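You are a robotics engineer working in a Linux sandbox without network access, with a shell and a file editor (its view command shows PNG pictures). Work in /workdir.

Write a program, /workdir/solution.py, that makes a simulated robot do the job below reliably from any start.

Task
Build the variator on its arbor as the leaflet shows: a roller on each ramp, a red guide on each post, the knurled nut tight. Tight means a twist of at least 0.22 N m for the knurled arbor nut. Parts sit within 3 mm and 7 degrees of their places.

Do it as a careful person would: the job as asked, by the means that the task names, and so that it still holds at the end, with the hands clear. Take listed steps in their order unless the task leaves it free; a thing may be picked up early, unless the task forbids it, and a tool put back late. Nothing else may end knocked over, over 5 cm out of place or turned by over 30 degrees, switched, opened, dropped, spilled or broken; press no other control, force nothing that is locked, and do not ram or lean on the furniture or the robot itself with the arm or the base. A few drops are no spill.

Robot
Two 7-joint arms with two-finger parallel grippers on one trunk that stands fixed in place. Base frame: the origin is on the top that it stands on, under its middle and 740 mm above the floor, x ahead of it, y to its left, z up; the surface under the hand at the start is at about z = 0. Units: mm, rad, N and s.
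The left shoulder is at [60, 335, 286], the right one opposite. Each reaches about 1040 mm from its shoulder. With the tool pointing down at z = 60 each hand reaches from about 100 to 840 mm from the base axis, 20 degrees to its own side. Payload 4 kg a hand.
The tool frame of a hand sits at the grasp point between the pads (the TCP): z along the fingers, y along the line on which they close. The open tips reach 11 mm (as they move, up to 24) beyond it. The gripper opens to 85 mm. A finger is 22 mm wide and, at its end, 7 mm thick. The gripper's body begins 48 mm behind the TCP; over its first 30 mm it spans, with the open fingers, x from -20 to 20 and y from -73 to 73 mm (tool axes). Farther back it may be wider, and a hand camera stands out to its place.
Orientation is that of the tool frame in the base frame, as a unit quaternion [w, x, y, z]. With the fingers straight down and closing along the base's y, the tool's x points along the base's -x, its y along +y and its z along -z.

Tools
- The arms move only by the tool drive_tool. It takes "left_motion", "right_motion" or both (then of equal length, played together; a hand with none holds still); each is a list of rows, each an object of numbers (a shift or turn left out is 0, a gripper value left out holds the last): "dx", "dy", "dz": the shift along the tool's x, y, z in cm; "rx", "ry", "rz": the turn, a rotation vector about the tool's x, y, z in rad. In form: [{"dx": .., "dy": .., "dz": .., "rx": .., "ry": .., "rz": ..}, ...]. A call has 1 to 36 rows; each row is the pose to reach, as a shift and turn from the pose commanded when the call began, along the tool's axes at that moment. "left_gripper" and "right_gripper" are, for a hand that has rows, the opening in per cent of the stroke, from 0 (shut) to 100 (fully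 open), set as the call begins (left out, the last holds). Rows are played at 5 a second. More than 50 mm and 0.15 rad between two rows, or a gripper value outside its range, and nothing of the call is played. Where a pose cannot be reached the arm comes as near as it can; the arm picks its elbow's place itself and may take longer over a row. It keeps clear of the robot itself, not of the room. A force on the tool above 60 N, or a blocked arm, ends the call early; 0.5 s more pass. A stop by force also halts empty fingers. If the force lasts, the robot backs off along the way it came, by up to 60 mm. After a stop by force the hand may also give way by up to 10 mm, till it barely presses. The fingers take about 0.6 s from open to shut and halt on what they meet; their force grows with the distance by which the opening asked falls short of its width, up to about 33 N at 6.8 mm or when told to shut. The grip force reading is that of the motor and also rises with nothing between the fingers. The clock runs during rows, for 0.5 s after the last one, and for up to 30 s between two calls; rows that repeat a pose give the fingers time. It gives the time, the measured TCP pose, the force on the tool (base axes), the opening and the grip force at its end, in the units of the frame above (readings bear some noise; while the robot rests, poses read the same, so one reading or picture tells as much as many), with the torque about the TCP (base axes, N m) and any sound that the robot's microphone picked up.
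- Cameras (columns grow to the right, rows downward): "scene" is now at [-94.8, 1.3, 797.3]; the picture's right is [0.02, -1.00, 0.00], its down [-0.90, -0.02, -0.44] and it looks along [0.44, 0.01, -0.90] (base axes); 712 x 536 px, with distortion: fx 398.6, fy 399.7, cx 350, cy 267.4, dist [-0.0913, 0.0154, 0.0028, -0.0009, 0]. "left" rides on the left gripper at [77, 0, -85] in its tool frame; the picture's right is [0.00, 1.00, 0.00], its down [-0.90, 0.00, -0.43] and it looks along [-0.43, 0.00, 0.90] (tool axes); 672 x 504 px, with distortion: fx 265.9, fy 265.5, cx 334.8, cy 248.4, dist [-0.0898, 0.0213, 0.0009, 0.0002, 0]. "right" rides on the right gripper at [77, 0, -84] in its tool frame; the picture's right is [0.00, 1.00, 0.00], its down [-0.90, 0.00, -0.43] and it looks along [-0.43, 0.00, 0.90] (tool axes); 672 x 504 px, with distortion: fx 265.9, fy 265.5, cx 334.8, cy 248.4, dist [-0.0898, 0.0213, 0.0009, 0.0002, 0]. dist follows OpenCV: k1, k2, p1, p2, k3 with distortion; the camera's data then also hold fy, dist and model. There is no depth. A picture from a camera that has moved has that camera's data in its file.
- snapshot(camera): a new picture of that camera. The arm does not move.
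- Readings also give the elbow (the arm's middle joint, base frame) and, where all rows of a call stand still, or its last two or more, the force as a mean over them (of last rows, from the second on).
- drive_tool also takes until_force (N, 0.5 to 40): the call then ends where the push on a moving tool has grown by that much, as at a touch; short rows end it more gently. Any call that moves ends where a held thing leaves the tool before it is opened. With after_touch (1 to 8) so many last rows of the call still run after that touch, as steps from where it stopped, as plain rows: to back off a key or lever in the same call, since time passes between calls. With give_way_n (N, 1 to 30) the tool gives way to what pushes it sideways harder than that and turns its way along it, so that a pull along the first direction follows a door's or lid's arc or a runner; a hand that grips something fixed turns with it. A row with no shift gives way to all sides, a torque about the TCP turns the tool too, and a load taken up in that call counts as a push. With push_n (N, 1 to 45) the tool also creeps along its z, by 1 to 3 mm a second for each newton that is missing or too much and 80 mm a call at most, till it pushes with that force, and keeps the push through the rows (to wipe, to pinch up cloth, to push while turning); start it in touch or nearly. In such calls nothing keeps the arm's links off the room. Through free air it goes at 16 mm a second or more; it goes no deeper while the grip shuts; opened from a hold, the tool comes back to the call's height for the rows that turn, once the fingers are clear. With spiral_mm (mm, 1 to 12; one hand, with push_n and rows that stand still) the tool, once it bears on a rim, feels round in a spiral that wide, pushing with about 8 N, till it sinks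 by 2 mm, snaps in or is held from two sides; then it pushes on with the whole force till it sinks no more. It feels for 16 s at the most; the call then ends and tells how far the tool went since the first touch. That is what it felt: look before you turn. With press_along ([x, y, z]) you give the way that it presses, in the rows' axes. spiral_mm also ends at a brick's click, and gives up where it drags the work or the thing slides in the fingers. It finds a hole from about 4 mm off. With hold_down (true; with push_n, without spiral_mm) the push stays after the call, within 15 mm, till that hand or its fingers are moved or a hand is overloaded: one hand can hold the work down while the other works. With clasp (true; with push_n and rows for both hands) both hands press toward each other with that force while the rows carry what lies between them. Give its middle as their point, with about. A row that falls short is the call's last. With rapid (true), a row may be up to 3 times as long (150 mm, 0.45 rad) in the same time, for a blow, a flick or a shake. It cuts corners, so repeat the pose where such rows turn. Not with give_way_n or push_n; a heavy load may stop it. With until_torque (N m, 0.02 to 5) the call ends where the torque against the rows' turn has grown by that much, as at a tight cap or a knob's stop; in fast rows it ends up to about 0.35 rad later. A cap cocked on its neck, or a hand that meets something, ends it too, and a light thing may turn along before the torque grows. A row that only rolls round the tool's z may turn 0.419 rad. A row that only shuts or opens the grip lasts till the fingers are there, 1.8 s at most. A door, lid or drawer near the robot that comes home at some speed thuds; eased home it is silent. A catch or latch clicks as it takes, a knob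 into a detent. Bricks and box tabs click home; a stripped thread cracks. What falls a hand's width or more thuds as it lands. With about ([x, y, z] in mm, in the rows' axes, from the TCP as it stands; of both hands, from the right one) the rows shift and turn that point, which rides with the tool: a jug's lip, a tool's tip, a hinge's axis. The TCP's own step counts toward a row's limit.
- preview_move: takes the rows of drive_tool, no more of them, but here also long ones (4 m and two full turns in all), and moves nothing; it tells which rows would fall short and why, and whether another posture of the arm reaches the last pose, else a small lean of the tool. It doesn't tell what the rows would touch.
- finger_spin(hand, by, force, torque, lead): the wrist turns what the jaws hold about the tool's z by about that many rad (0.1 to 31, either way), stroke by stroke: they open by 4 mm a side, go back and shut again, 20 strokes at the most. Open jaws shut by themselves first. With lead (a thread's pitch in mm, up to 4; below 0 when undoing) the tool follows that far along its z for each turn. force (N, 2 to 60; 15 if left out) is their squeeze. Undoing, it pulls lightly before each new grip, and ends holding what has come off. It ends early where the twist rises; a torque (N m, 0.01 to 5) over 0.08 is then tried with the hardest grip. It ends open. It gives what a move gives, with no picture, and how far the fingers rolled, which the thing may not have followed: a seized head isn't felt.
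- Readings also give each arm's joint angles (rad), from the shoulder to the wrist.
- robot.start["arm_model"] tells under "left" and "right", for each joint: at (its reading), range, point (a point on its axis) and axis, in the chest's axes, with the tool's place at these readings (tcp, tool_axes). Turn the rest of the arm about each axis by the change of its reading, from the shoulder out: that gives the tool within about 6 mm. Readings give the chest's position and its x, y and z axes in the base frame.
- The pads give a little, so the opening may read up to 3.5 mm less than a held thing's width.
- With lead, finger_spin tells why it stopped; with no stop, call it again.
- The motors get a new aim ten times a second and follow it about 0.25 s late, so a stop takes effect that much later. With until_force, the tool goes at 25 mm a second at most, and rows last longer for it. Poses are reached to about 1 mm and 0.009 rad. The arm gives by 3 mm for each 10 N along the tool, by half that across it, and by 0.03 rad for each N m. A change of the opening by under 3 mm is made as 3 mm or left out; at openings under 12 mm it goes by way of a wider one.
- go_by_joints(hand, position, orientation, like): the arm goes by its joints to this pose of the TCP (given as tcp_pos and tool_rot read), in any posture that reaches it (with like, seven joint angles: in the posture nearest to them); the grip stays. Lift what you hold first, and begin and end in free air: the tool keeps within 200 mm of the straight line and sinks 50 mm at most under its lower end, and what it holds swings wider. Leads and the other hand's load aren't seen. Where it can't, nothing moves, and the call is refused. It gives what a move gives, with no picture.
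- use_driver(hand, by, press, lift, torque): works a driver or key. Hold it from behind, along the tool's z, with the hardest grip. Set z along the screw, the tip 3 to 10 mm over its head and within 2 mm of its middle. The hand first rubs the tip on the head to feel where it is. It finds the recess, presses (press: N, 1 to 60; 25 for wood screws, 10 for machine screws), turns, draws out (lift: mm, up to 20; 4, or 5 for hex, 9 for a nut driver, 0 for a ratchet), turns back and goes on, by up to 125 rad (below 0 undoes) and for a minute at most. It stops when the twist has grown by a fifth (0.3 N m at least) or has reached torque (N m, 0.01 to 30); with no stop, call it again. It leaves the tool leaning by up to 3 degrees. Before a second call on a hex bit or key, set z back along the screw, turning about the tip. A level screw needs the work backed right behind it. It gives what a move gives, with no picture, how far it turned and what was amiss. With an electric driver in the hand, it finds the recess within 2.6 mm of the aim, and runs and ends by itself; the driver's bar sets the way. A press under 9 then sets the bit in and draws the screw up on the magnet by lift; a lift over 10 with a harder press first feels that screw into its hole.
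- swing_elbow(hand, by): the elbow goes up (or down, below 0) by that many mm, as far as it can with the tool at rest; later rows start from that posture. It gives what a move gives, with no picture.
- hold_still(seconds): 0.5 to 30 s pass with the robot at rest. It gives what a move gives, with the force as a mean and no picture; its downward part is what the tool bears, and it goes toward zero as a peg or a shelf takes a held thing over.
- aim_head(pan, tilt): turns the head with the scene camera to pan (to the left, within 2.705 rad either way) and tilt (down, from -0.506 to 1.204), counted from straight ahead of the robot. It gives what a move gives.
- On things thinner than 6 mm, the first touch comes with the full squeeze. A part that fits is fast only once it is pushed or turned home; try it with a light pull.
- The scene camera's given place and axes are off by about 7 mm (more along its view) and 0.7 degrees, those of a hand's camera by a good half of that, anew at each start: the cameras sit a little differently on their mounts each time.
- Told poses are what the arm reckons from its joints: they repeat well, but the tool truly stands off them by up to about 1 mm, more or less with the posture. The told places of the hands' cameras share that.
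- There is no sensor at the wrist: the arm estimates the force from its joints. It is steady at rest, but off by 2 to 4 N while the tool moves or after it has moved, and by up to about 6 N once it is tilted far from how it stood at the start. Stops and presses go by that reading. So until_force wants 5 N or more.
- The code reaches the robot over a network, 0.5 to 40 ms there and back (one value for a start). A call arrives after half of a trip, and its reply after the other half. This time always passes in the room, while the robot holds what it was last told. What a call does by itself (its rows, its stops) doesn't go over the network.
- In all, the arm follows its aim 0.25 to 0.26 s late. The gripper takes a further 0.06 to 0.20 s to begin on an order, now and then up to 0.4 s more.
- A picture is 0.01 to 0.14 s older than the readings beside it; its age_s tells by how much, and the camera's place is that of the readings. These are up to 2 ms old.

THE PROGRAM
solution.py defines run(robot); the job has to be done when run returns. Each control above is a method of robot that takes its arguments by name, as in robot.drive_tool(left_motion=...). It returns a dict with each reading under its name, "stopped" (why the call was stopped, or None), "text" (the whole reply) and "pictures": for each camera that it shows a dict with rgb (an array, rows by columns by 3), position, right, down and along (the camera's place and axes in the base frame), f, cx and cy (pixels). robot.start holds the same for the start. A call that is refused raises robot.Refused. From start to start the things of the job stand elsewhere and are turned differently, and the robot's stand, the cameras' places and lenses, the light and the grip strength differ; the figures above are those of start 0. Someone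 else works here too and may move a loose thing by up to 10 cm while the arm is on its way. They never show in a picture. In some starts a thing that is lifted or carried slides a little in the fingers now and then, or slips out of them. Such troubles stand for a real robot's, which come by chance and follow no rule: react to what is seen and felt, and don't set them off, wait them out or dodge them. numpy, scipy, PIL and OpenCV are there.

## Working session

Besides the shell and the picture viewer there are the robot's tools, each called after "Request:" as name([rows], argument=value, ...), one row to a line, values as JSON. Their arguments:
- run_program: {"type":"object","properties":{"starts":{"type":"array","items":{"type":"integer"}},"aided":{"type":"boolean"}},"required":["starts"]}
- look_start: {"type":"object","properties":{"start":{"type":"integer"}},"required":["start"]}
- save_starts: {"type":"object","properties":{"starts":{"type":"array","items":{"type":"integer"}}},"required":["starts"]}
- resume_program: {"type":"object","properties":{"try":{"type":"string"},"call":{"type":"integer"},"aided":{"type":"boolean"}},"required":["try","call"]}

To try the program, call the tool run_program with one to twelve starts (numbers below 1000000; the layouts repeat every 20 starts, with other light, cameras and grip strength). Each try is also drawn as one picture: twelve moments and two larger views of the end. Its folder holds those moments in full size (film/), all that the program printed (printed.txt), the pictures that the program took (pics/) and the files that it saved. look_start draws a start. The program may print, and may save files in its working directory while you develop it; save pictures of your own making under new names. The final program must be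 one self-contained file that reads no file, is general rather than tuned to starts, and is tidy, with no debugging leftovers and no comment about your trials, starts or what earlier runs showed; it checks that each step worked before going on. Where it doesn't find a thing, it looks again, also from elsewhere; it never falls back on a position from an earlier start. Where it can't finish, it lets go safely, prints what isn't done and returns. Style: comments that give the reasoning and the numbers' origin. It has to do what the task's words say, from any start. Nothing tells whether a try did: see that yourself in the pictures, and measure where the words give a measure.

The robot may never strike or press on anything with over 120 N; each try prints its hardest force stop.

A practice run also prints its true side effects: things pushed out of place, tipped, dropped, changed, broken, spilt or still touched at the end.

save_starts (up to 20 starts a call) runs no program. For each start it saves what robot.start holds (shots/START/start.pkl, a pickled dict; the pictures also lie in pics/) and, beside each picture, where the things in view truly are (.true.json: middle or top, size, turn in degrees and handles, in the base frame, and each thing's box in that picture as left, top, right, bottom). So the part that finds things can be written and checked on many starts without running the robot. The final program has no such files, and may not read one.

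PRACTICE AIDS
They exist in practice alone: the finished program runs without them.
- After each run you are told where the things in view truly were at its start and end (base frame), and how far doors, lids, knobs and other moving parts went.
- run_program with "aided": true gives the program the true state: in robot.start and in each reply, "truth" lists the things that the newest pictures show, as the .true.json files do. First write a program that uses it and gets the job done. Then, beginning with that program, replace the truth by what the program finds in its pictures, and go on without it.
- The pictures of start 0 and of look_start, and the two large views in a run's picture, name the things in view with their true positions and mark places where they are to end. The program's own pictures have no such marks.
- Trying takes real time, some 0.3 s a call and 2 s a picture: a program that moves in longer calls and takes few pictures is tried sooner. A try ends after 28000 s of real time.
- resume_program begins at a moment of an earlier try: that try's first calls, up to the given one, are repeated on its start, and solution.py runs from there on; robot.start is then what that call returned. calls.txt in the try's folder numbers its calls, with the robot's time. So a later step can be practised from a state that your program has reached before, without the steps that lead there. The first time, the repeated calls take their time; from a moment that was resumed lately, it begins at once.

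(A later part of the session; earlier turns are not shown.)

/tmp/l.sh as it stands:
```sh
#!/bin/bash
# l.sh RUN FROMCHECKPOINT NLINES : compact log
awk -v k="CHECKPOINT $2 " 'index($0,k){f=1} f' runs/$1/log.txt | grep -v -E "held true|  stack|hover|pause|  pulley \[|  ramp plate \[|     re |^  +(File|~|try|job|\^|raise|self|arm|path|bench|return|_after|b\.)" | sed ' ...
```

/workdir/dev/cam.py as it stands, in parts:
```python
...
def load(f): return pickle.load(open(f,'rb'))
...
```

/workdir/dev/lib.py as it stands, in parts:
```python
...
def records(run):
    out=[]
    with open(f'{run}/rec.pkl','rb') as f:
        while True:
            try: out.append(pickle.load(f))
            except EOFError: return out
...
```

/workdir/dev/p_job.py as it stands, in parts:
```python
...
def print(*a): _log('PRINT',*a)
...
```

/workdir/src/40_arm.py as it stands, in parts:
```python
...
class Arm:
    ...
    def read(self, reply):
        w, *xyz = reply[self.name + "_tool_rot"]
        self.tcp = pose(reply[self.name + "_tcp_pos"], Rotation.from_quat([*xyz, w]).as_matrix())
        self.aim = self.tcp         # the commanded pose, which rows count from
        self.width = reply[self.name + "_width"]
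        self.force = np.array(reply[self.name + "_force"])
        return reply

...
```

```bash
cd /workdir && cat dev/rec.py dev/p_job.py dev/x_nut.py dev/lib.py build.py resume.py dev/ed.py; ls runs | tail -30; cat /tmp/r2.py /tmp/v.py /tmp/v3.py
```

```text
# ---- development only: records every call for replay
import pickle as _pk, time as _tm, traceback as _tb
np.set_printoptions(precision=2,suppress=True,linewidth=200)
class _Rec:
    def __init__(s,robot):
        s._r=robot; s.start=robot.start; s.Refused=robot.Refused; s.f=open('rec.pkl','wb'); s.n=0; s.last=robot.start; s.truth={}
        s._put('start',{},robot.start)
    def _put(s,name,kw,r):
        r=dict(r)
        if r.get('pictures'):
            r['pictures']={c:{**p,'rgb':cv2.imencode('.png',np.ascontiguousarray(p['rgb']),[cv2.IMWRITE_PNG_COMPRESSION,1])[1]} for c,p in r['pictures'].items()}
        _pk.dump((name,kw,r),s.f); s.f.flush()
    def __getattr__(s,name):
        def call(**kw):
            try: r=getattr(s._r,name)(**kw)
            except s.Refused as e:
                s._put(name,kw,{'refused':str(e)}); s.n+=1; _log('REFUSED',name,str(e)[:200]); raise
            s._put(name,kw,r); s.n+=1
            if 'time_s' in r: s.last=r
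            if r.get('truth'): s.truth['all']=r['truth']
            if r.get('stopped'): _log('   stop:',name,str(r['stopped'])[:160])
            return r
        return call
_lf=None; _R=None; _print=print
def _log(*a):
    global _lf
    if _lf is None: _lf=open('log.txt','w')
    _print(f'[{_R.n if _R else 0} {_R.last["time_s"] if _R else 0:.0f}s]',*a,file=_lf,flush=True)
_run=run; _RESUME=None
def print(*a): _log('PRINT',*a)
def _near(kind,T):
    L=_R.truth.get('all') or []
    key={'roller':'weight'}.get(kind.name,kind.name.split()[-1]); c=apply(T,kind.middle)
    L=[x for x in L if key==x['name'].split()[-1]]
    if not L: return None,c
    return min(L,key=lambda x:np.linalg.norm(c-x['centre'])),c
def _truth(kind,T,axes=np.eye(3)):
    x,c=_near(kind,T)
    return f"true-est {(np.array(x['centre'])-c)@axes} tilt {x['tilt']} yaw {x['yaw']}" if x else ''
def _held(arm):
    T=arm.tcp@inverse(arm.grip);t=_truth(arm.load.kind,T,arm.tcp[:3,:3])
    if t: _log('     held',t,'est tilt %.0f'%np.degrees(slant(T[:3,2])))
def _found(part):
    _log('FOUND',part.kind.name,part.pose[:3,3],'tilt %.0f yaw %.1f'%(np.degrees(slant(part.pose[:3,2])),np.degrees(heading(part.pose[:3,0]))),'m %.2f'%getattr(part,'match',0),_truth(part.kind,part.pose))
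def _checkpoint(job):
    b=job.bench
    st=dict(n=_R.n,arbor=b.arbor,board=b.board,leaflet=b.leaflet,fix=[a.fix for a in b.arms],active=b.active and b.active.name,
            parts=[(p.pose,p.fitted,p.staged) for p in b.parts],spots=job.spots,start={k:_R.start[k] for k in('arm_model','chest position')})
    with open('states.pkl','ab') as f: _pk.dump(st,f)
    _log('CHECKPOINT',sum(p.fitted for p in b.parts),'missing',[p.kind.name for p in b.parts if p.pose is None],'cpu %.0f'%_tm.process_time())
def _restore(job):
    if not _RESUME: return False
    st,b=_RESUME,job.bench
    b.arbor,b.board,b.leaflet,job.spots=st['arbor'],st['board'],st['leaflet'],st['spots']
    for a,f in zip(b.arms,st['fix']):
        a.fix=f
        if a.name==st['active']: b.active=a
    for p,(T,f,n) in zip(b.parts,st['parts']): p.pose,p.fitted,p.staged=T,f,n
    return True
def run(robot):
    global _R
    if _RESUME: robot.start={**_RESUME['start'],**robot.hold_still(seconds=0.5)}
    robot=_R=_Rec(robot); t=_tm.time()
    try: _run(robot)
    except Exception:
        _log(_tb.format_exc()); _print(_tb.format_exc()[-200:])
    _print('calls',_R.n,'real %.0f s cpu %.0f s'%(_tm.time()-t,_tm.process_time()))
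def _after(job): pass
def _after(job):
    b=job.bench;arm=b.active;nut=b.of(NUT)[0];R=job.robot
    tool=arm.facing(nut.pose[:3,3]+UP*(fingertip(34)-5.5))
    b.travel(arm,shift(z=30)@tool,44);arm.move(shift(z=25)@tool,pace=.2);arm.feel(tool,UP,10,4);arm.jaws(0)
    sign=1 if int(R.start['left_tcp_pos'][0])%2 else -1
    m=[R.hold_still(seconds=.5)[arm.name+'_moment'][2]];a0=arm.tcp
    ang=[0]
    for k in range(14):
        arm.drive([arm.aim@spin(z=sign*.012)]*2,free=False);m.append(R.last[arm.name+'_moment'][2]);ang.append(rotvec(inverse(a0)@arm.tcp)[2])
        if abs(m[-1]-m[0])>.7: break
    _log('TORQUE',sign,np.array(m),np.array(ang)*100)
    arm.jaws(44)
    if sign<0:
        for k in range(6):
            r=arm.read(R.finger_spin(hand=arm.name,by=-20,lead=-1.25))
            _log('UNDO',arm.tcp[:3,3]-tool[:3,3],arm.width,[l for l in r['text'].split('\n') if not l.startswith(('left','right','chest','head','truth'))][:6]);arm.look();_log([(x['centre'],x['tilt']) for x in R.truth['all'] if 'nut' in x['name']])
            if r['stopped']: break
        arm.jaws(44)
    arm.move(shift(z=30)@arm.aim,pace=.2)
import sys,glob,pickle,json; sys.path.insert(0,'/workdir/dev')
import cam
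exec(compile(''.join(open(f).read() for f in sorted(glob.glob('/workdir/src/*.py'))),'src','exec'))
_log=lambda *a:print(*a)
np.set_printoptions(precision=2,suppress=True,linewidth=200)
def records(run):
    out=[]
    with open(f'{run}/rec.pkl','rb') as f:
        while True:
            try: out.append(pickle.load(f))
            except EOFError: return out
def unpack(p): return {**p,'rgb':cv2.imdecode(p['rgb'],cv2.IMREAD_COLOR)}
def asdict(v): return dict(position=v.eye,right=v.pose[:3,0],down=v.pose[:3,1],along=v.pose[:3,2],f=v.focal[0],fy=v.focal[1],cx=v.middle[0],cy=v.middle[1],dist=v.lens,rgb=v.rgb)
def overlay(things,v,c,half,n=360,others=()):
    q=cam.aim(asdict(v),c,half,n);im=q['rgb']
    for shape,T in things:
        pts=visible_edges(shape,T,v,others)[0]
        if len(pts):
            for u in cam.proj(q,pts): cv2.circle(im,tuple(int(round(a*16)) for a in u),12,(0,255,0),-1,cv2.LINE_AA,4)
    return im
def full(things,v):
    im=v.rgb.copy()
    for shape,T in things:
        for u in visible_edges(shape,T,v)[1]: im[int(round(u[1])),int(round(u[0]))]=(0,255,0)
    return im
def truth0(s): return json.load(open(f'/workdir/shots/{s%20}/pics/000_scene.true.json'))['things']
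class End(BaseException): pass
class Replay:
    class Refused(Exception): pass
    def __init__(s,run,stop=None):
        s.R=records(run); s.n=0; s.stop=stop; s.start=s._get(0)
    def _get(s,i):
        r=dict(s.R[i][2])
        if r.get('pictures'): r['pictures']={c:unpack(p) for c,p in r['pictures'].items()}
        return r
    def __getattr__(s,name):
        def call(**kw):
            if name=='preview_move' and (s.n+1>=len(s.R) or s.R[s.n+1][0]!=name): return {}
            s.n+=1
            while s.n<len(s.R) and s.R[s.n][0]=='preview_move' and name!='preview_move': s.n+=1
            if s.n>=len(s.R) or s.n==s.stop: raise End()
            if s.R[s.n][0]!=name: print('DIVERGED at',s.n,name,s.R[s.n][0]); raise End()
            if 'refused' in s.R[s.n][2]: raise s.Refused(s.R[s.n][2]['refused'])
            return s._get(s.n)
        return call
def views_of(run,fixes=None):
    """{call number: View}"""
    R=records(run);out={};last=R[0][2]
    if fixes is None:
        st=pickle.load(open(f'{run}/state.pkl','rb'));fixes={h:st[h][0] for h in('left','right') if h in st}
    for n,(name,kw,r) in enumerate(R):
        if 'time_s' in r and 'left_tcp_pos' in r: last=r
        if name=='snapshot':
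            c=kw['camera'];hand=[]
            if c!='scene':
                w,*q=last[c+'_tool_rot'];hand=[(fingers(int(round(last[c+'_width']))),pose(last[c+'_tcp_pos'],Rotation.from_quat([*q,w]).as_matrix()))]
            out[n]=View(unpack(r['pictures'][c]),fixes.get(c,np.eye(4)),hand);out[n].cam=c
    return out
def survey_of(run):
    """bench, survey views, calibration views, truth"""
    V=views_of(run);st=pickle.load(open(run+'/state.pkl','rb'));rp=Replay(run)
    b=Bench(rp);A=st['right'][1]
    b.arbor=b.board=A;b.leaflet=A@st['leaflet']@shift(z=4)
    sv=[v for h in('left','right') for n,v in V.items() if st[h][3]<n<=st[h][4]]
    cv=[v for h in('left','right') for n,v in V.items() if st[h][2]<n<=st[h][3]]
    return b,sv,cv,truth0(int(run.split('start')[1]))
def states(run):
    out=[]
    with open(f'{run}/states.pkl','rb') as f:
        while True:
            try: out.append(pickle.load(f))
            except EOFError: return out
def run_views(run):
    f=states(run)[0]['fix'];return views_of(run,dict(left=f[0],right=f[1]))
def crop(v,half=30,n=400,z=25,things=()):
    return overlay(things,v,apply(v.hand[0][1],(0,0,z)),half,n)
import sys,glob
s=''.join(open(f).read() for f in sorted(glob.glob('/workdir/src/*.py')))
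if not sys.argv[1:]: s=''.join(l for l in s.splitlines(True) if '#DEV' not in l)
for t in sys.argv[1:]: s+='\n\n'+open(f'/workdir/dev/{t}.py').read()
open('/workdir/solution.py','w').write(s)
compile(s,'solution.py','exec'); print(len(s.splitlines()),'lines')
# python resume.py RUN K [python statements on st]: builds solution.py to resume at the checkpoint with K parts fitted
import sys,pickle,os,base64,numpy as np
run,k=sys.argv[1],int(sys.argv[2]);S=[]
with open(f'runs/{run}/states.pkl','rb') as f:
    while True:
        try: S.append(pickle.load(f))
        except EOFError: break
st=[s for s in S if sum(p[1] for p in s['parts'])==k][0]
st.setdefault('start',{q:pickle.load(open(f'runs/{run}/rec.pkl','rb'))[2][q] for q in('arm_model','chest position')})
for c in sys.argv[3:]: exec(c)
os.system('python build.py rec p_job')
open('solution.py','a').write('\nimport base64\n_RESUME=_pk.loads(base64.b64decode(%r))\n'%base64.b64encode(pickle.dumps(st)))
print('checkpoint at call',st['n'])
def sub(p,*pairs):
    p='/workdir/src/'+p;s=open(p).read()
    for a,b in pairs:
        assert a in s,a
        s=s.replace(a,b)
    open(p,'w').write(s)
def between(p,a,b,new):
    p='/workdir/src/'+p;s=open(p).read()
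    i=s.index(a);j=s.index(b,i) if b else len(s)
    open(p,'w').write(s[:i]+new+s[j:])
009_start24
009_start29
009_start30
009_start31
009_start32
009_start37
010_start0
011_start0
012_start0
013_start0
014_start0
015_start1
015_start3
015_start6
016_start1
016_start3
016_start6
016_start8
017_start0
017_start10
017_start11
017_start12
017_start16
017_start17
017_start2
017_start4
017_start5
017_start7
017_start8
017_start9
exec(open('/workdir/dev/lib.py').read())
R=records('runs/016_start3')
for i in range(617,624):
    n,k,r=R[i];print(i,n,r.get('right_tcp_pos'),r.get('right_force'),r.get('right_width'),r.get('stopped'),r.get('right_joint angles'),r.get('right_elbow'),len(k.get('right_motion',[])),k.get('right_motion',[0])[-1])
R=records('runs/016_start6')
for i in range(488,len(R)):
    n,k,r=R[i];print(i,n,r.get('left_tcp_pos'),r.get('left_joint angles'),r.get('text','')[:300] if n=='preview_move' else '')
st=states('runs/016_start6')[-1];J=Job(Replay('runs/016_start6'));b=J.bench
b.arbor,b.board,b.leaflet,J.spots=st['arbor'],st['board'],st['leaflet'],st['spots']
for p,(T,f,n) in zip(b.parts,st['parts']): p.pose,p.fitted,p.staged=T,f,n
arm=b.arms[0];b.active=arm;part=[p for p in b.of(GUIDE) if p.pose[1,3]<-270 and p.pose[0,3]>300][0]
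pl=J.plan(part);print(pl.arm.name,pl.goal[:3,3])
arm.read(R[490][2]);arm.grip,arm.span,arm.load=pl.grip,pl.span,part
pl=J.plan(part,arm);g=shift(z=25)@pl.goal@arm.grip
print(arm.polar(arm.aim),arm.polar(g),arm.strain(np.array([arm.aim,g,pl.goal@arm.grip])))
exec(open('/workdir/dev/lib.py').read())
V=run_views(sys.argv[1]);half=float(sys.argv[2])
cam.save('a.png',cam.tile([crop(V[int(n)],half,330) for n in sys.argv[3:]],4))
exec(open('/workdir/dev/lib.py').read())
V=run_views(sys.argv[1]);c=np.array(eval(sys.argv[2]),float);half=float(sys.argv[3])
cam.save('a.png',cam.tile([overlay([],V[int(n)],c,half,400) for n in sys.argv[4:]],3))
```

```bash
cd /workdir && for s in 0 2 4 7 9 10 12 16; do echo "== $s"; grep -E "CHECKPOINT|PRINT" runs/017_start$s/log.txt | cut -c1-140 | awk '{ if ($3=="CHECKPOINT") {last=$0} else {if (last!="") print last; last=""; print} }' | head -32; done
```

```text
== 0
[526 605s] CHECKPOINT 11 missing [] cpu 172
[594 676s] PRINT the guide did not go into its seat
[625 707s] CHECKPOINT 12 missing [] cpu 187
[661 752s] PRINT the left arm was held up: out of reach
[665 757s] PRINT the guide has slid in the fingers
== 2
[263 323s] CHECKPOINT 4 missing [] cpu 107
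[278 339s] PRINT the jaws shut to 0 mm on the roller
[289 347s] PRINT The roller is not where it was; looking round there.
[666 722s] CHECKPOINT 14 missing [] cpu 175
[683 749s] PRINT the fingers met something beside the nut
== 4
[126 172s] CHECKPOINT 1 missing [] cpu 84
[175 233s] PRINT the left arm was held up: stopped in row 1 (left hand): the held thing left the tool; the commanded pose is now the measure
[515 579s] CHECKPOINT 10 missing [] cpu 142
[560 652s] PRINT the left arm was held up: stopped in row 7 (left hand): the held thing left the tool; the commanded pose is now the measure
[570 659s] PRINT The guide is not where it was; looking round there.
[828 1165s] CHECKPOINT 14 missing [] cpu 256
[863 1196s] PRINT The guide is not where it was; looking round there.
[937 1317s] PRINT The guide is not where it was; looking round there.
[983 1380s] PRINT no view of the guide
[992 1392s] PRINT no view of the guide
[1002 1397s] PRINT The guide is not where it was; looking round there.
[1052 1476s] PRINT The guide is not where it was; looking round there.
[1070 1517s] PRINT no way was found to move the guide
[1080 1552s] PRINT no way was found to move the guide
== 7
[456 505s] CHECKPOINT 10 missing [] cpu 137
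[493 529s] PRINT no clear way for the left arm
[531 552s] PRINT no clear way for the left arm
[569 574s] PRINT no clear way for the left arm
[607 595s] PRINT no clear way for the left arm
[645 618s] PRINT no clear way for the left arm
[683 640s] PRINT no clear way for the left arm
[721 664s] PRINT no clear way for the left arm
[759 688s] PRINT no clear way for the left arm
[797 712s] PRINT no clear way for the left arm
[835 733s] PRINT no clear way for the left arm
== 9
[126 165s] CHECKPOINT 1 missing [] cpu 82
[146 197s] PRINT the fingers met something beside the drive boss
== 10
[88 96s] CHECKPOINT 0 missing [] cpu 83
[110 151s] PRINT the right arm was held up: stopped in row 3 (right hand): the held thing left the tool; the commanded pose is now the measu
[120 157s] PRINT The spacer is not where it was; looking round there.
[144 180s] PRINT the jaws shut to 5 mm on the spacer
[175 250s] PRINT the spacer did not go into its seat
[186 258s] PRINT The spacer is not where it was; looking round there.
[195 265s] PRINT Looking for the spacer all over the bench.
[239 304s] PRINT the spacer was not found
[240 335s] PRINT Looking for the spacer all over the bench.
[272 363s] PRINT the spacer was not found
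[273 394s] PRINT Looking for the spacer all over the bench.
[317 434s] PRINT the spacer was not found
[318 465s] PRINT Looking for the spacer all over the bench.
[359 529s] PRINT the spacer was not found
[360 531s] PRINT Looking for the spacer all over the bench.
[404 569s] PRINT the spacer was not found
[405 600s] PRINT Looking for the spacer all over the bench.
[446 664s] PRINT the spacer was not found
[447 665s] PRINT Looking for the spacer all over the bench.
[491 703s] PRINT the spacer was not found
== 12
[126 172s] CHECKPOINT 1 missing [] cpu 84
[148 194s] PRINT no clear way for the right arm
[170 214s] PRINT no clear way for the right arm
[192 232s] PRINT no clear way for the right arm
[214 250s] PRINT no clear way for the right arm
[236 269s] PRINT no clear way for the right arm
[257 287s] PRINT no clear way for the right arm
[279 305s] PRINT no clear way for the right arm
[301 324s] PRINT no clear way for the right arm
[323 342s] PRINT no clear way for the right arm
[345 360s] PRINT no clear way for the right arm
== 16
```

```bash
cd /workdir && /tmp/l.sh 017_start0 11 80 190
```

```text
[526 605s] CHECKPOINT 11 missing [] cpu 172
[535 615s] FOUND guide [ 432.88 -236. 20.5 ] tilt 0 yaw -17.7 m 0.60 true-est [0.12 0. 0.5 ] tilt 0 yaw -19.0
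[535 615s] plan right cost 1.1 span 18 seat rise 0.0 lean 0.00 [ 0. -0. 26.14]
[541 624s] grip [ 0.57 -0.7 0.36] width 17.9 18 [0.5 0.2 1.5]
[546 629s] load 0.48 [-0.33 -0.2 -0.03] [-0.09 0.18 0.26] w 17.9
[546 629s] put seat [377.76 55.88 93.5 ] rise 0.0 lean 0.00
[549 635s] stop: drive_tool  5 (right hand): touch
[549 635s] down True [ 0.64 0.33 12.73] [1.2 0.5 3.6]
[552 636s] load 0.50 [0.07 0.09 0.07] [-0.07 -0.06 0.16] w 17.9
[555 640s] stop: drive_tool  5 (right hand): touch
[555 640s] down True [ 0.58 -0.66 12.56] [0.8 1. 3.8]
[558 642s] load 0.51 [-0.23 -0.34 -0.03] [-0.08 0.08 -0.03] w 17.9
[561 646s] stop: drive_tool  5 (right hand): touch
[561 646s] down True [ 0.38 0.68 12.49] [ 2.7 -0.7 3.8]
[564 647s] load 0.46 [0.43 0.19 0.18] [-0.05 -0.14 0.21] w 17.9
[567 651s] stop: drive_tool  6 (right hand): touch
[567 651s] down True [ 1.08 -0.92 12.4 ] [1.4 0.2 2.5]
[570 653s] load 0.52 [-0.21 -0.06 -0.02] [-0.07 0.02 0.08] w 17.9
[573 657s] stop: drive_tool  5 (right hand): touch
[573 657s] down True [ 0.74 -0.05 12.32] [0.8 1.3 2.8]
[576 658s] load 0.49 [-0.39 -0.04 -0.08] [-0.05 0.18 -0.06] w 17.9
[579 662s] stop: drive_tool  6 (right hand): touch
[579 662s] down True [ 0.7 -0.19 12.5 ] [-0.2 1.2 2.5]
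[582 664s] load 0.46 [0.3 0.44 0.13] [-0.06 -0.08 0.11] w 17.9
[585 668s] stop: drive_tool  6 (right hand): touch
[585 668s] down True [ 0.79 0.66 12.48] [ 0.2 -0.2 3. ]
[588 670s] load 0.52 [-0.24 -0.45 -0.04] [-0.07 0.09 -0.23] w 17.9
[591 674s] stop: drive_tool  6 (right hand): touch
[591 674s] down True [ 1.19 0.93 11.92] [ 1.5 -0.5 3.2]
[594 676s] load 0.51 [-0.05 0.19 0.01] [-0.03 0.09 0.02] w 17.9
[594 676s] PRINT the guide did not go into its seat
[598 680s] load 0.47 [ 0.11 -0.13 0.08] [ 0.01 0.07 -0.16] w 17.9
[598 680s] put seat [380.46 57.69 93.5 ] rise 0.0 lean 0.01
[601 685s] stop: drive_tool  5 (right hand): touch
[601 685s] down True [ 0.97 -0.96 12.13] [0. 0.3 2.8]
[604 686s] load 0.49 [ 0.15 -0.07 0.08] [-0.02 -0.03 -0.23] w 17.9
[607 690s] stop: drive_tool  6 (right hand): touch
[607 690s] down True [ 0.47 0.66 11.85] [0.8 0.7 3.1]
[610 692s] load 0.48 [-0.12 0.14 0.02] [-0.06 0.04 0.07] w 17.9
[613 697s] down False [ 0.42 0.15 -0.87] [1. 0.7 0.5]
[625 707s] FOUND guide [384.59 61.18 93.97] tilt 0 yaw -50.4 m 0.68 true-est [-0.59 -0.18 0.03] tilt 0 yaw -51.0
[625 707s] seat off [1.1 0.15 0.47] angle 0.9
[625 707s] CHECKPOINT 12 missing [] cpu 187
[634 716s] FOUND guide [ 213.39 -167.04 20.5 ] tilt 0 yaw 122.5 m 0.62 true-est [-0.39 0.04 0.5 ] tilt 0 yaw 121.0
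[634 716s] plan left cost 1.8 span 18 seat rise 0.75 lean 0.00 [-0. -0. 26.14]
[643 732s] grip [-0.04 0.67 -0.84] width 17.9 18 [1.6 0.1 2. ]
[648 738s] load 0.58 [-0.51 0.35 -0.12] [ 0.01 0.39 -0.08] w 17.9
[648 738s] put seat [337.34 88.65 95. ] rise 1.5 lean 0.00
[651 744s] stop: drive_tool  6 (left hand): touch
[651 744s] down True [ 0.85 -0.69 6.22] [0.1 0.1 3. ]
[654 745s] load 0.53 [-0.02 -0.26 0.05] [-0.03 0.16 -0.15] w 17.9
[657 749s] stop: drive_tool  3 (left hand): touch
[657 749s] down True [-3.08 0.23 15.38] [ 0.1 -1.1 1.1]
[660 750s] load 0.52 [-0.09 -0.07 0.01] [-0.05 0.51 0.31] w 17.9
[661 752s] PRINT the left arm was held up: out of reach
[665 757s] alt 0.70 [-1.91 -0.08 -0.7 ] [ -0.09 -30.29 -0.24]
[665 757s] load 0.54 [-1.91 -0.08 -0.7 ] [ -0.09 -30.29 -0.24] w 17.9
[665 757s] PRINT the guide has slid in the fingers
[668 761s] load 0.54 [-0.01 0.07 0.02] [-0.03 -0.19 -0.12] w 17.9
[668 761s] put stage [ 369. -189. 20.5] rise 0.0 lean 0.29
[671 764s] down False [ 0.22 0.5 -0.67] [0.5 0.1 0.5]
[683 772s] FOUND guide [ 369. -188.85 20.5 ] tilt 0 yaw 66.1 m 0.67 true-est [0. 0.85 0.5 ] tilt 0 yaw 67.0
[683 772s] plan left cost 25.6 span 18 stage rise 0.0 lean 0.00 [ 0. -0. 26.14]
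[689 780s] grip [ 0.23 -0.4 -0.04] width 17.9 18 [0.8 0. 1.5]
[694 785s] load 0.58 [ 0.33 -0.09 0.16] [-0.05 -0.31 0.11] w 17.9
[694 785s] put stage [ 369. -189. 20.5] rise 0.0 lean 0.00
[697 789s] down False [-0.09 -0.21 -0.56] [-1. -0.2 0.5]
[709 796s] FOUND guide [ 368.88 -189.3 20.5 ] tilt 0 yaw 112.2 m 0.67 true-est [-0.88 0.3 0.5 ] tilt 0 yaw 113.0
[709 796s] plan left cost 25.6 span 18 stage rise 0.0 lean 0.00 [ 0. -0. 26.14]
[715 804s] grip [ 0.04 -0.27 -0.44] width 17.9 18 [ 0.3 -0.7 1.9]
[720 807s] load 0.60 [ 0.2 -0.06 0.11] [-0.11 -0.12 0.44] w 17.9
[720 807s] put stage [ 369. -189. 20.5] rise 0.0 lean 0.00
[723 811s] down False [-0.14 -0.09 -1.11] [0.9 0.1 1. ]
[735 819s] FOUND guide [ 369.03 -189.23 20.5 ] tilt 0 yaw 112.0 m 0.68 true-est [-0.03 0.23 0.5 ] tilt 0 yaw 112.0
[735 819s] plan left cost 25.6 span 18 stage rise 0.0 lean 0.00 [ 0. 0. 26.14]
[741 827s] grip [ 0.23 0.1 -0.84] width 17.9 18 [ 2.3 -0.2 1.2]
[746 830s] load 0.61 [ 0.36 -0.34 0.17] [-0.09 -0.22 0.23] w 17.9
[746 830s] put stage [ 369. -189. 20.5] rise 0.0 lean 0.00
[749 834s] down False [-0.32 -0.81 -0.87] [-0.7 1. 1.5]
[761 842s] FOUND guide [ 368.55 -190.11 20.5 ] tilt 0 yaw 112.2 m 0.67 true-est [-0.55 0.11 0.5 ] tilt 0 yaw 113.0
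```

```bash
cd /workdir && /tmp/l.sh 017_start2 14 30 190; /tmp/l.sh 017_start9 1 30 190; tail -12 runs/017_start16/log.txt | cut -c1-250
```

```text
[666 722s] CHECKPOINT 14 missing [] cpu 175
[675 730s] FOUND nut [198.72 415.39 14.36] tilt 39 yaw -171.1 m 0.35 true-est [ 0.28 -0.39 -0.36] tilt 37 yaw 25.0
[675 730s] plan right cost 7.9 span 34 stage rise 0.75 lean 0.21 [ 0. -0. 21.54]
[683 749s] PRINT the fingers met something beside the nut
[685 752s] Traceback (most recent call last):
<run_path>.Miss: the fingers met something beside the nut

During handling of the above exception, another exception occurred:

Traceback (most recent call last):
<run_path>.Miss: the right arm was held up: out of reach

[126 165s] CHECKPOINT 1 missing [] cpu 82
[138 179s] FOUND drive boss [127.63 294.38 12. ] tilt 90 yaw -1.0 m 0.43 true-est [0.37 0.62 0. ] tilt 90 yaw -91.0
[138 179s] plan right cost 13.5 span 24 stage rise 0.0 lean 0.58 [ 5.4 0. 21.33]
[146 197s] PRINT the fingers met something beside the drive boss
[148 200s] Traceback (most recent call last):
<run_path>.Miss: the fingers met something beside the drive boss

During handling of the above exception, another exception occurred:

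Traceback (most recent call last):
<run_path>.Miss: the right arm was held up: out of reach

    try: _run(robot)
         ~~~~^^^^^^^
  File "solution.py", line 1709, in run
    job.bench.park(job.bench.active)
    ~~~~~~~~~~~~~~^^^^^^^^^^^^^^^^^^
  File "solution.py", line 890, in park
    self.travel(arm, arm.facing(arm.shoulder + (250, arm.side * 250, 0)))
    ~~~~~~~~~~~^^^^^^^^^^^^^^^^^^^^^^^^^^^^^^^^^^^^^^^^^^^^^^^^^^^^^^^^^^
  File "solution.py", line 885, in travel
    raise Miss(f"no clear way for the {arm.name} arm")
<run_path>.Miss: no clear way for the right arm
```

```bash
cd /workdir && awk '/CHECKPOINT 10 /{f=1} f' runs/017_start0/log.txt | head -120 | sed 's/  */ /g' | cut -c1-150 | grep -v -E "stop:|pause"
```

```text
[459 499s] CHECKPOINT 10 missing [] cpu 137
[468 508s] FOUND guide [ 363.81 -279.45 6. ] tilt 90 yaw -18.5 m 0.51 true-est [-0.81 -0.55 -0. ] tilt 90 yaw -138.0
[468 508s] plan left cost 15.6 span 18 stage rise 0.0 lean 0.26 [-4.11 0. 25.19]
[474 531s] hover [ 0.07 -0.8 0. ] score 0.72
[477 536s] grip [-0.21 -0.2 -0.37] width 17.9 18 [-0.2 1.3 1.8]
[479 538s] held true-est [-0.14 0.06 0.03] tilt 90 yaw 101.0 est tilt 90
[482 542s] load 0.62 [-0.65 0.07 -0.21] [-0.05 0.09 0.38] w 17.9
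[482 542s] held true-est [-0.23 0.29 -0.31] tilt 15 yaw 68.0 est tilt 15
[482 542s] put stage [ 441. -360. 9.76] rise 0.0 lean 1.05
[485 546s] down False [-1.15 -0.25 -1.38] [0.7 0. 2.7]
[500 563s] FOUND guide [ 442.58 -356.26 8.5 ] tilt 0 yaw 67.7 m 0.65 true-est [-0.58 0.26 0.5 ] tilt 0 yaw 68.0
[500 563s] plan right cost 1.0 span 18 seat rise 0.0 lean 0.00 [ 0. -0. 26.14]
[503 581s] hover [-0.13 -0.13 0. ] score 0.65
[506 585s] grip [ 0.45 -0.61 -0.24] width 17.9 18 [1.7 1. 1.7]
[508 588s] held true-est [ 0.18 -0.16 -0.8 ] tilt 0 yaw 67.0 est tilt 0
[511 592s] load 0.41 [-0.51 0.22 -0.11] [ 0.07 0.55 -0.28] w 17.9
[511 592s] held true-est [ 0.5 0.28 -0.3 ] tilt 0 yaw 63.0 est tilt 0
[511 592s] stack [-0.01 -0.58 0. ]
[511 592s] pulley [0.18 0.9 0. ] 2.3 -> 2.0 deg 0.70
[511 592s] ramp plate [0.79 0.69 0. ] 2.4 -> 2.7 deg 0.60
[511 592s] put seat [378.69 124.63 93.5 ] rise 0.0 lean 0.01
[514 598s] down False [-0.22 -0.21 -0.49] [ 1.2 -1.5 1.6]
[526 605s] pulley [ 0.07 -0.09 0. ] 2.0 -> 2.3 deg 0.67
[526 605s] ramp plate [-0.25 0.02 0. ] 2.7 -> 2.6 deg 0.62
[526 605s] FOUND guide [378.92 125.28 93.85] tilt 0 yaw 63.1 m 0.45 true-est [ 0.08 -0.28 0.15] tilt 0 yaw 63.0
[526 605s] seat off [0.4 0.64 0.35] angle 0.6
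[526 605s] CHECKPOINT 11 missing [] cpu 172
[535 615s] FOUND guide [ 432.88 -236. 20.5 ] tilt 0 yaw -17.7 m 0.60 true-est [0.12 0. 0.5 ] tilt 0 yaw -19.0
[535 615s] plan right cost 1.1 span 18 seat rise 0.0 lean 0.00 [ 0. -0. 26.14]
[538 620s] hover [ 0.36 -0. 0. ] score 0.65
[541 624s] grip [ 0.57 -0.7 0.36] width 17.9 18 [0.5 0.2 1.5]
[543 626s] held true-est [ 0.22 -0.03 0.1 ] tilt 0 yaw -19.0 est tilt 0
[546 629s] load 0.48 [-0.33 -0.2 -0.03] [-0.09 0.18 0.26] w 17.9
[546 629s] held true-est [-0.55 0.2 0.29] tilt 0 yaw -58.0 est tilt 0
[546 629s] stack [0.52 0.69 0. ]
[546 629s] pulley [-0.34 -0.87 0. ] 2.3 -> -4.2 deg 0.70
[546 629s] put seat [377.76 55.88 93.5 ] rise 0.0 lean 0.00
[549 635s] down True [ 0.64 0.33 12.73] [1.2 0.5 3.6]
[552 636s] load 0.50 [0.07 0.09 0.07] [-0.07 -0.06 0.16] w 17.9
[552 636s] held true-est [-0.23 -0.03 -0.36] tilt 1 yaw -64.0 est tilt 1
[552 636s] stack [-0.23 -0.32 0. ]
[552 636s] pulley [-0.54 0. 0. ] -4.2 -> -2.9 deg 0.60
[555 640s] down True [ 0.58 -0.66 12.56] [0.8 1. 3.8]
[558 642s] load 0.51 [-0.23 -0.34 -0.03] [-0.08 0.08 -0.03] w 17.9
[558 642s] held true-est [-0.17 -0.2 -0.34] tilt 0 yaw -63.0 est tilt 0
[558 642s] stack [0.13 0.29 0. ]
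[558 642s] pulley [-0.16 -0.01 0. ] -2.9 -> -2.7 deg 0.61
[561 646s] down True [ 0.38 0.68 12.49] [ 2.7 -0.7 3.8]
[564 647s] load 0.46 [0.43 0.19 0.18] [-0.05 -0.14 0.21] w 17.9
[564 647s] held true-est [ 0.58 0.17 -0.31] tilt 0 yaw -62.0 est tilt 0
[564 647s] stack [-0.02 -0.2 0. ]
[564 647s] pulley [-0.02 -0.1 0. ] -2.7 -> -2.6 deg 0.64
[567 651s] down True [ 1.08 -0.92 12.4 ] [1.4 0.2 2.5]
[570 653s] load 0.52 [-0.21 -0.06 -0.02] [-0.07 0.02 0.08] w 17.9
[570 653s] held true-est [-0.5 -0.27 -0.19] tilt 0 yaw -62.0 est tilt 1
[570 653s] stack [-0.09 0.11 0. ]
[570 653s] pulley [-0.05 0.02 0. ] -2.6 -> -0.4 deg 0.61
[573 657s] down True [ 0.74 -0.05 12.32] [0.8 1.3 2.8]
[576 658s] load 0.49 [-0.39 -0.04 -0.08] [-0.05 0.18 -0.06] w 17.9
[576 658s] held true-est [ 0.16 -0.21 0.02] tilt 0 yaw -60.0 est tilt 1
[576 658s] stack [-0. 0.13 0. ]
[576 658s] pulley [-0.19 -0.07 0. ] -0.4 -> -0.2 deg 0.65
[579 662s] down True [ 0.7 -0.19 12.5 ] [-0.2 1.2 2.5]
[582 664s] load 0.46 [0.3 0.44 0.13] [-0.06 -0.08 0.11] w 17.9
[582 664s] held true-est [0.78 0.59 0.5 ] tilt 0 yaw -60.0 est tilt 0
[582 664s] stack [-0.23 -0.1 0. ]
[582 664s] pulley [ 0.05 -0.04 0. ] -0.2 -> -0.1 deg 0.65
[585 668s] down True [ 0.79 0.66 12.48] [ 0.2 -0.2 3. ]
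[588 670s] load 0.52 [-0.24 -0.45 -0.04] [-0.07 0.09 -0.23] w 17.9
[588 670s] held true-est [-0.13 -0.09 -0.01] tilt 0 yaw -59.0 est tilt 1
[588 670s] stack [0.09 0.03 0. ]
[588 670s] pulley [ 0. -0.02 0. ] -0.1 -> 1.8 deg 0.63
[591 674s] down True [ 1.19 0.93 11.92] [ 1.5 -0.5 3.2]
[594 676s] load 0.51 [-0.05 0.19 0.01] [-0.03 0.09 0.02] w 17.9
[594 676s] held true-est [0.3 0.12 0.12] tilt 0 yaw -58.0 est tilt 1
[594 676s] stack [ 0.09 -0.02 0. ]
[594 676s] pulley [-0.1 -0.07 0. ] 1.8 -> 2.2 deg 0.66
[594 676s] PRINT the guide did not go into its seat
[598 680s] load 0.47 [ 0.11 -0.13 0.08] [ 0.01 0.07 -0.16] w 17.9
[598 680s] held true-est [ 0.02 -0.14 -0.4 ] tilt 0 yaw -57.0 est tilt 0
[598 680s] stack [0.22 0.04 0. ]
[598 680s] pulley [0.13 0.05 0. ] 2.2 -> 2.2 deg 0.68
[598 680s] put seat [380.46 57.69 93.5 ] rise 0.0 lean 0.01
[601 685s] down True [ 0.97 -0.96 12.13] [0. 0.3 2.8]
[604 686s] load 0.49 [ 0.15 -0.07 0.08] [-0.02 -0.03 -0.23] w 17.9
[604 686s] held true-est [ 0.25 0.63 -0.18] tilt 0 yaw -58.0 est tilt 0
[604 686s] stack [-0.1 0.13 0. ]
[604 686s] pulley [ 0.09 -0.16 0. ] 2.2 -> 2.5 deg 0.65
[607 690s] down True [ 0.47 0.66 11.85] [0.8 0.7 3.1]
[610 692s] load 0.48 [-0.12 0.14 0.02] [-0.06 0.04 0.07] w 17.9
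[610 692s] held true-est [0.29 0.44 0.15] tilt 0 yaw -57.0 est tilt 1
[610 692s] stack [0.09 0.06 0. ]
[610 692s] pulley [ 0.48 -0.06 0. ] 2.5 -> 8.9 deg 0.65
[613 697s] down False [ 0.42 0.15 -0.87] [1. 0.7 0.5]
[625 707s] pulley [0.93 0.41 0. ] 8.9 -> 10.6 deg 0.56
[625 707s] re 0.54 [0.66 0.02 0.35]
[625 707s] FOUND guide [384.59 61.18 93.97] tilt 0 yaw -50.4 m 0.68 true-est [-0.59 -0.18 0.03] tilt 0 yaw -51.0
```

```bash
cd /workdir && python /tmp/v.py 017_start0 35 546 550 552 556 562 568 574 592 602 608 610 614 2>&1 | tail -3; cat /tmp/v.py
```

```text
  File "<string>", line 74, in run_views
  File "<string>", line 69, in states
FileNotFoundError: [Errno 2] No such file or directory: '017_start0/states.pkl'
exec(open('/workdir/dev/lib.py').read())
V=run_views(sys.argv[1]);half=float(sys.argv[2])
cam.save('a.png',cam.tile([crop(V[int(n)],half,330) for n in sys.argv[3:]],4))
```

```bash
cd /workdir && cat > /tmp/tr.py <<'EOF'
exec(open('/workdir/dev/lib.py').read())
R=records('runs/'+sys.argv[1]);keys=sys.argv[2].split(',');a,b=int(sys.argv[3]),int(sys.argv[4]);last=None
for i,(n,k,r) in enumerate(R):
    if a<=i<=b and r.get('truth'):
        s=' | '.join(f"{x['name'][-8:]} {x['centre']} t{x['tilt']} y{x['yaw']}" for x in r['truth'] if any(q in x['name'] for q in keys))
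        if s!=last: print(i,n,s)
        last=s
EOF
python /tmp/tr.py 017_start0 pulley,plate 440 660; python /tmp/v.py runs/017_start0 40 546 550 552 556 562 568 574 592 602 608 610 614 2>&1 | tail -3
```

```text
440 drive_tool r pulley [360.0, 91.0, 78.0] t0 y-88.0 | mp plate [415.0, -80.0, 56.0] t0 y-90.0
442 preview_move r pulley [360.0, 91.0, 78.0] t0 y-88.0 | mp plate [415.0, -80.0, 57.0] t0 y-90.0
443 drive_tool r pulley [360.0, 91.0, 78.0] t0 y-88.0 | mp plate [361.0, 92.0, 132.0] t1 y-88.0
445 drive_tool r pulley [360.0, 91.0, 78.0] t0 y-88.0 | mp plate [360.0, 89.0, 130.0] t1 y-88.0
446 drive_tool r pulley [360.0, 91.0, 78.0] t0 y-88.0 | mp plate [360.0, 91.0, 123.0] t0 y-88.0
447 drive_tool r pulley [360.0, 91.0, 78.0] t0 y-88.0 | mp plate [361.0, 90.0, 96.0] t0 y-88.0
549 drive_tool r pulley [360.0, 91.0, 78.0] t1 y-86.0 | mp plate [360.0, 90.0, 96.0] t0 y-86.0
551 drive_tool r pulley [360.0, 91.0, 78.0] t0 y-86.0 | mp plate [360.0, 90.0, 96.0] t0 y-86.0
555 drive_tool r pulley [360.0, 90.0, 78.0] t1 y-85.0 | mp plate [360.0, 90.0, 96.0] t0 y-86.0
557 drive_tool r pulley [360.0, 91.0, 78.0] t0 y-85.0 | mp plate [360.0, 90.0, 96.0] t0 y-86.0
561 drive_tool r pulley [360.0, 90.0, 78.0] t1 y-84.0 | mp plate [360.0, 90.0, 96.0] t0 y-86.0
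563 drive_tool r pulley [360.0, 91.0, 78.0] t0 y-85.0 | mp plate [360.0, 90.0, 96.0] t0 y-86.0
567 drive_tool r pulley [360.0, 90.0, 78.0] t1 y-84.0 | mp plate [360.0, 90.0, 96.0] t0 y-85.0
569 drive_tool r pulley [360.0, 91.0, 78.0] t0 y-84.0 | mp plate [360.0, 90.0, 96.0] t0 y-85.0
573 drive_tool r pulley [360.0, 90.0, 78.0] t1 y-83.0 | mp plate [360.0, 90.0, 96.0] t0 y-85.0
575 drive_tool r pulley [360.0, 91.0, 78.0] t0 y-84.0 | mp plate [360.0, 90.0, 96.0] t0 y-84.0
579 drive_tool r pulley [360.0, 90.0, 78.0] t1 y-82.0 | mp plate [360.0, 90.0, 96.0] t0 y-84.0
581 drive_tool r pulley [359.0, 91.0, 78.0] t0 y-83.0 | mp plate [360.0, 90.0, 96.0] t0 y-83.0
585 drive_tool r pulley [360.0, 90.0, 78.0] t1 y-82.0 | mp plate [360.0, 90.0, 96.0] t0 y-83.0
587 drive_tool r pulley [359.0, 91.0, 78.0] t0 y-82.0 | mp plate [360.0, 90.0, 96.0] t0 y-83.0
591 drive_tool r pulley [360.0, 90.0, 78.0] t2 y-82.0 | mp plate [360.0, 90.0, 96.0] t0 y-82.0
593 drive_tool r pulley [359.0, 91.0, 78.0] t0 y-82.0 | mp plate [360.0, 90.0, 96.0] t0 y-82.0
601 drive_tool r pulley [360.0, 90.0, 78.0] t1 y-81.0 | mp plate [360.0, 90.0, 96.0] t0 y-82.0
603 drive_tool r pulley [359.0, 91.0, 78.0] t0 y-81.0 | mp plate [360.0, 90.0, 96.0] t0 y-82.0
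607 drive_tool r pulley [360.0, 90.0, 78.0] t1 y-81.0 | mp plate [360.0, 90.0, 96.0] t0 y-82.0
609 drive_tool r pulley [359.0, 91.0, 78.0] t0 y-81.0 | mp plate [360.0, 90.0, 96.0] t0 y-81.0
613 drive_tool r pulley [360.0, 91.0, 78.0] t0 y-80.0 | mp plate [360.0, 90.0, 96.0] t1 y-80.0
615 drive_tool r pulley [360.0, 91.0, 78.0] t0 y-80.0 | mp plate [360.0, 90.0, 96.0] t0 y-80.0
```

View /workdir/pics/a.png

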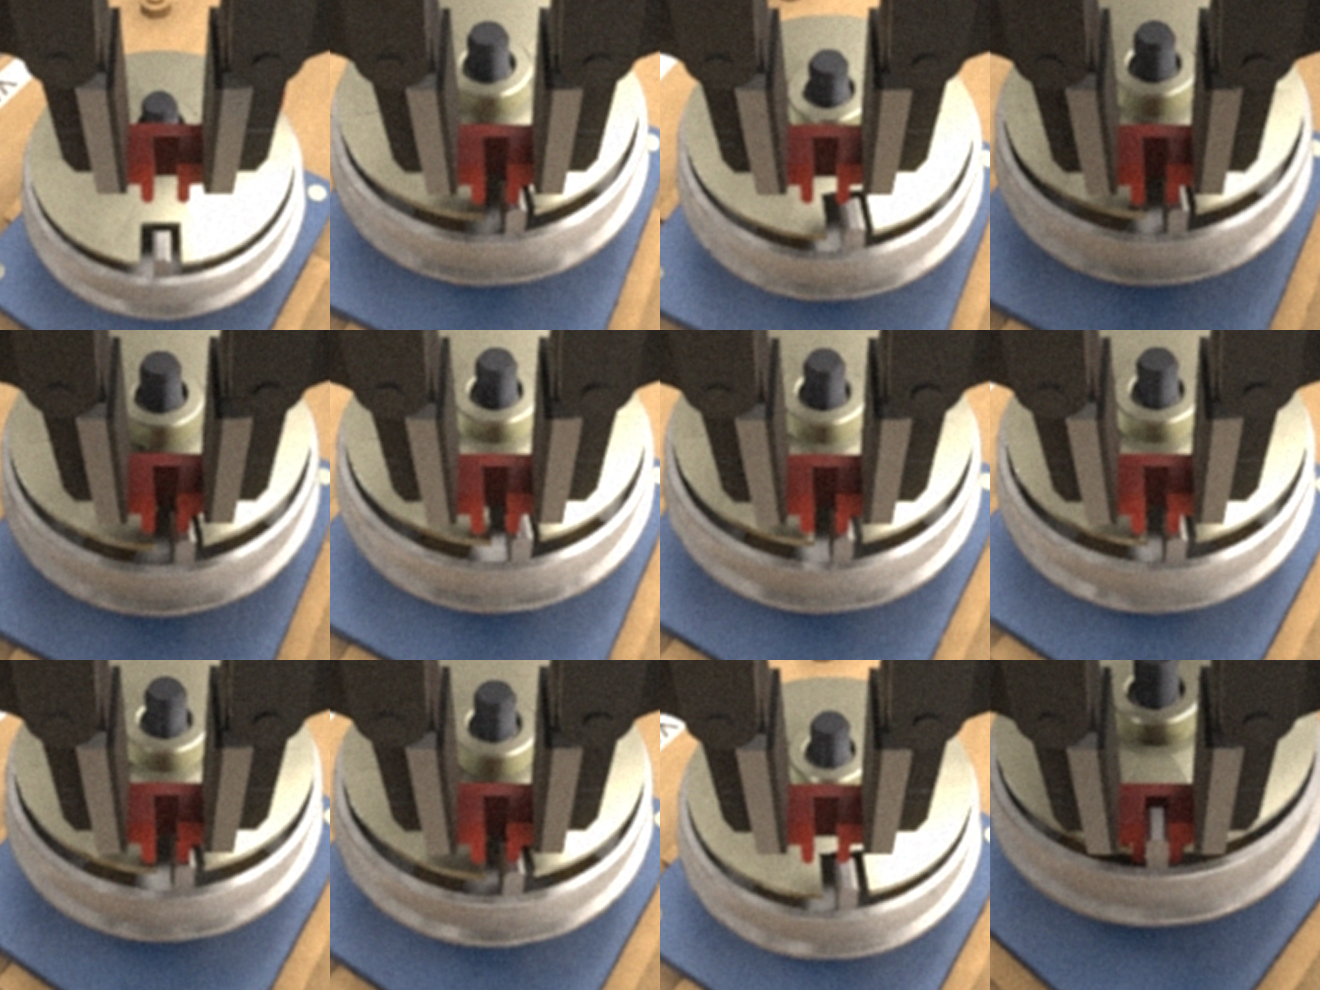

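```bash
cd /workdir && cat > /tmp/j.py <<'EOF'
exec(open('/workdir/dev/lib.py').read())
R=records('runs/'+sys.argv[1]);h=sys.argv[2];a,b=int(sys.argv[3]),int(sys.argv[4])
for i in range(a,min(b+1,len(R))):
    n,k,r=R[i]
    if n=='snapshot': continue
    if n=='preview_move': print(i,n,r.get('text','')[:260].replace('\n',' ')); continue
    print(i,n[:5],len(k.get(h+'_motion',[])),r.get(h+'_tcp_pos'),r.get(h+'_joint angles'),'el',r.get(h+'_elbow'),r.get(h+'_force'),r.get(h+'_width'),str(r.get('stopped'))[:60])
EOF
python /tmp/j.py 017_start0 left 644 668; python - <<'EOF'
import pickle
s=pickle.load(open('/workdir/shots/0/start.pkl','rb'));print(s['arm_model']['left']['range'],s['arm_model']['right']['range'])
EOF
python /tmp/j.py 017_start2 right 676 690;python /tmp/j.py 017_start9 right 139 150
```

```text
644 drive 8 [213.3, -167.3, 76.9] [0.979, 0.812, -0.494, 1.536, 0.447, 0.908, -0.592] el [234.0, 82.0, 578.0] [-0.9, 1.1, 0.6] 17.9 None
646 preview_move every row is in reach
647 drive 12 [328.8, 85.7, 158.5] [0.525, 0.346, -0.265, 1.991, 0.119, 0.822, -1.051] el [184.9, 264.2, 682.0] [0.1, -0.3, 1.0] 17.9 None
649 drive 7 [337.2, 88.6, 155.9] [0.48, 0.36, -0.291, 1.986, 0.129, 0.813, -0.913] el [192.0, 266.8, 679.8] [1.7, 0.4, 0.0] 17.9 None
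650 drive 6 [337.7, 88.7, 135.3] [0.501, 0.401, -0.276, 2.011, 0.154, 0.756, -0.937] el [204.9, 257.0, 674.1] [1.2, 0.0, -0.2] 17.9 None
651 drive 6 [338.2, 88.3, 126.6] [0.499, 0.415, -0.274, 2.025, 0.155, 0.721, -0.935] el [211.0, 253.8, 671.1] [0.1, 0.1, 3.0] 17.9 stopped in row 6 (left hand): the force on the tool changed 
653 drive 4 [336.9, 90.0, 141.3] [0.499, 0.386, -0.274, 2.005, 0.147, 0.773, -0.939] el [200.0, 259.9, 676.0] [1.4, -0.2, 0.6] 17.9 None
655 drive 4 [348.8, 89.2, 139.4] [0.487, 0.408, -0.265, 1.974, 0.14, 0.787, -0.932] el [209.0, 257.1, 672.9] [-4.3, -0.7, 2.5] 17.9 None
656 drive 2 [348.4, 89.1, 135.8] [0.483, 0.414, -0.267, 1.983, 0.14, 0.768, -0.927] el [211.0, 257.1, 671.9] [-8.0, -1.7, 3.4] 17.9 None
657 drive 6 [348.5, 89.0, 135.8] [0.485, 0.417, -0.267, 1.979, 0.141, 0.773, -0.923] el [211.9, 255.9, 671.0] [0.1, -1.1, 1.1] 17.9 stopped in row 3 (left hand): the force on the tool changed 
659 drive 3 [349.0, 89.0, 140.7] [0.483, 0.41, -0.267, 1.969, 0.134, 0.794, -0.923] el [210.0, 258.1, 672.8] [-4.7, -1.4, -0.6] 17.9 None
661 drive 4 [351.1, 88.6, 140.5] [0.471, 0.421, -0.269, 1.95, 0.119, 0.813, -0.913] el [215.2, 257.9, 670.0] [-19.7, -0.5, 8.1] 17.9 None
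662 drive 8 [362.0, 89.2, 179.8] [0.459, 0.354, -0.271, 1.89, 0.108, 0.913, -0.895] el [192.1, 271.0, 680.9] [0.2, -0.3, 1.2] 17.9 None
663 preview_move every row is in reach
664 drive 10 [371.3, -190.0, 70.3] [0.85, 0.969, -0.389, 1.161, 0.36, 1.086, -0.473] el [292.2, 74.0, 525.8] [0.1, 1.3, 0.0] 17.9 None
666 preview_move every row is in reach
667 drive 12 [372.4, -183.3, 70.5] [0.475, 1.005, -0.82, 1.414, 0.586, 0.815, 0.634] el [377.0, 175.9, 515.1] [0.3, 0.8, 2.2] 17.9 None
[[-3.05433, 3.05433], [-2.19911, 2.19911], [-3.05433, 3.05433], [0.03491, 2.53073], [-3.05433, 3.05433], [-2.04204, 2.04204], [-3.05433, 3.05433]] [[-3.05433, 3.05433], [-2.19911, 2.19911], [-3.05433, 3.05433], [0.03491, 2.53073], [-3.05433, 3.05433], [-2.04204, 2.04204], [-3.05433, 3.05433]]
676 preview_move every row is in reach
677 drive 0 [311.3, -580.9, 285.5] [-0.688, 0.143, 0.113, 1.778, -0.016, 1.225, 0.023] el [103.0, -373.0, 702.1] [0.1, 0.8, 0.2] 30.7 None
678 preview_move every row is in reach
679 drive 19 [579.2, -59.7, 216.6] [0.431, 0.661, -0.159, 1.223, 0.187, 1.175, -0.981] el [297.0, -227.1, 618.0] [0.5, -0.2, -1.8] 40.9 None
680 drive 19 [194.5, 406.6, 66.5] [1.405, 1.19, -0.131, 0.623, 0.267, 1.169, -1.587] el [130.1, 54.1, 442.8] [2.1, 0.6, -1.3] 40.9 None
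682 drive 4 [195.4, 407.3, 58.4] [1.244, 1.318, -0.911, 0.597, 1.054, 1.318, -1.834] el [197.0, 52.3, 396.1] [0.3, 0.9, 0.1] 40.9 None
683 drive 6 [195.0, 407.6, 59.4] [1.244, 1.316, -0.911, 0.599, 1.052, 1.316, -1.834] el [197.1, 52.1, 396.9] [0.2, 1.0, 0.2] 40.9 None
684 drive 1 [195.0, 407.6, 59.3] [1.244, 1.316, -0.911, 0.599, 1.052, 1.316, -1.834] el [197.1, 52.1, 396.9] [0.3, 0.8, 0.2] 43.9 None
685 drive 8 [193.9, 401.4, 99.3] [1.241, 1.255, -0.911, 0.606, 1.025, 1.365, -1.826] el [195.9, 44.1, 421.0] [-0.4, 1.2, -0.9] 43.9 None
139 preview_move every row is in reach
140 drive 0 [309.7, -579.0, 286.1] [-0.677, 0.134, 0.126, 1.784, -0.016, 1.225, 0.021] el [101.0, -370.1, 703.0] [-0.8, 0.5, 1.0] 85.2 None
141 preview_move every row is in reach
142 drive 17 [494.0, -93.5, 222.3] [0.106, 0.515, -0.3, 1.532, -0.194, 1.086, -0.602] el [264.9, -314.2, 653.3] [-1.2, -0.7, 1.6] 30.8 None
143 drive 17 [131.4, 279.6, 64.7] [0.894, 1.042, -0.564, 1.306, -0.133, 0.836, -1.051] el [290.8, -52.1, 501.0] [-0.4, -1.2, 0.4] 30.8 None
145 drive 4 [132.9, 282.1, 55.8] [0.897, 1.059, -0.559, 1.302, -0.134, 0.82, -1.047] el [292.9, -49.1, 495.1] [-0.3, -1.2, 2.4] 30.8 None
146 drive 7 [133.7, 284.1, 50.3] [0.895, 1.072, -0.559, 1.297, -0.136, 0.815, -1.045] el [294.9, -47.0, 489.8] [-1.2, -2.1, 0.7] 30.8 None
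147 drive 1 [133.7, 284.0, 50.3] [0.895, 1.072, -0.559, 1.297, -0.136, 0.815, -1.044] el [294.9, -47.0, 489.8] [-1.1, -1.9, 0.8] 33.6 None
148 drive 8 [133.2, 273.6, 89.5] [0.878, 0.993, -0.567, 1.326, -0.152, 0.857, -1.063] el [289.0, -64.0, 518.9] [-1.0, 0.7, 1.8] 33.6 None
```

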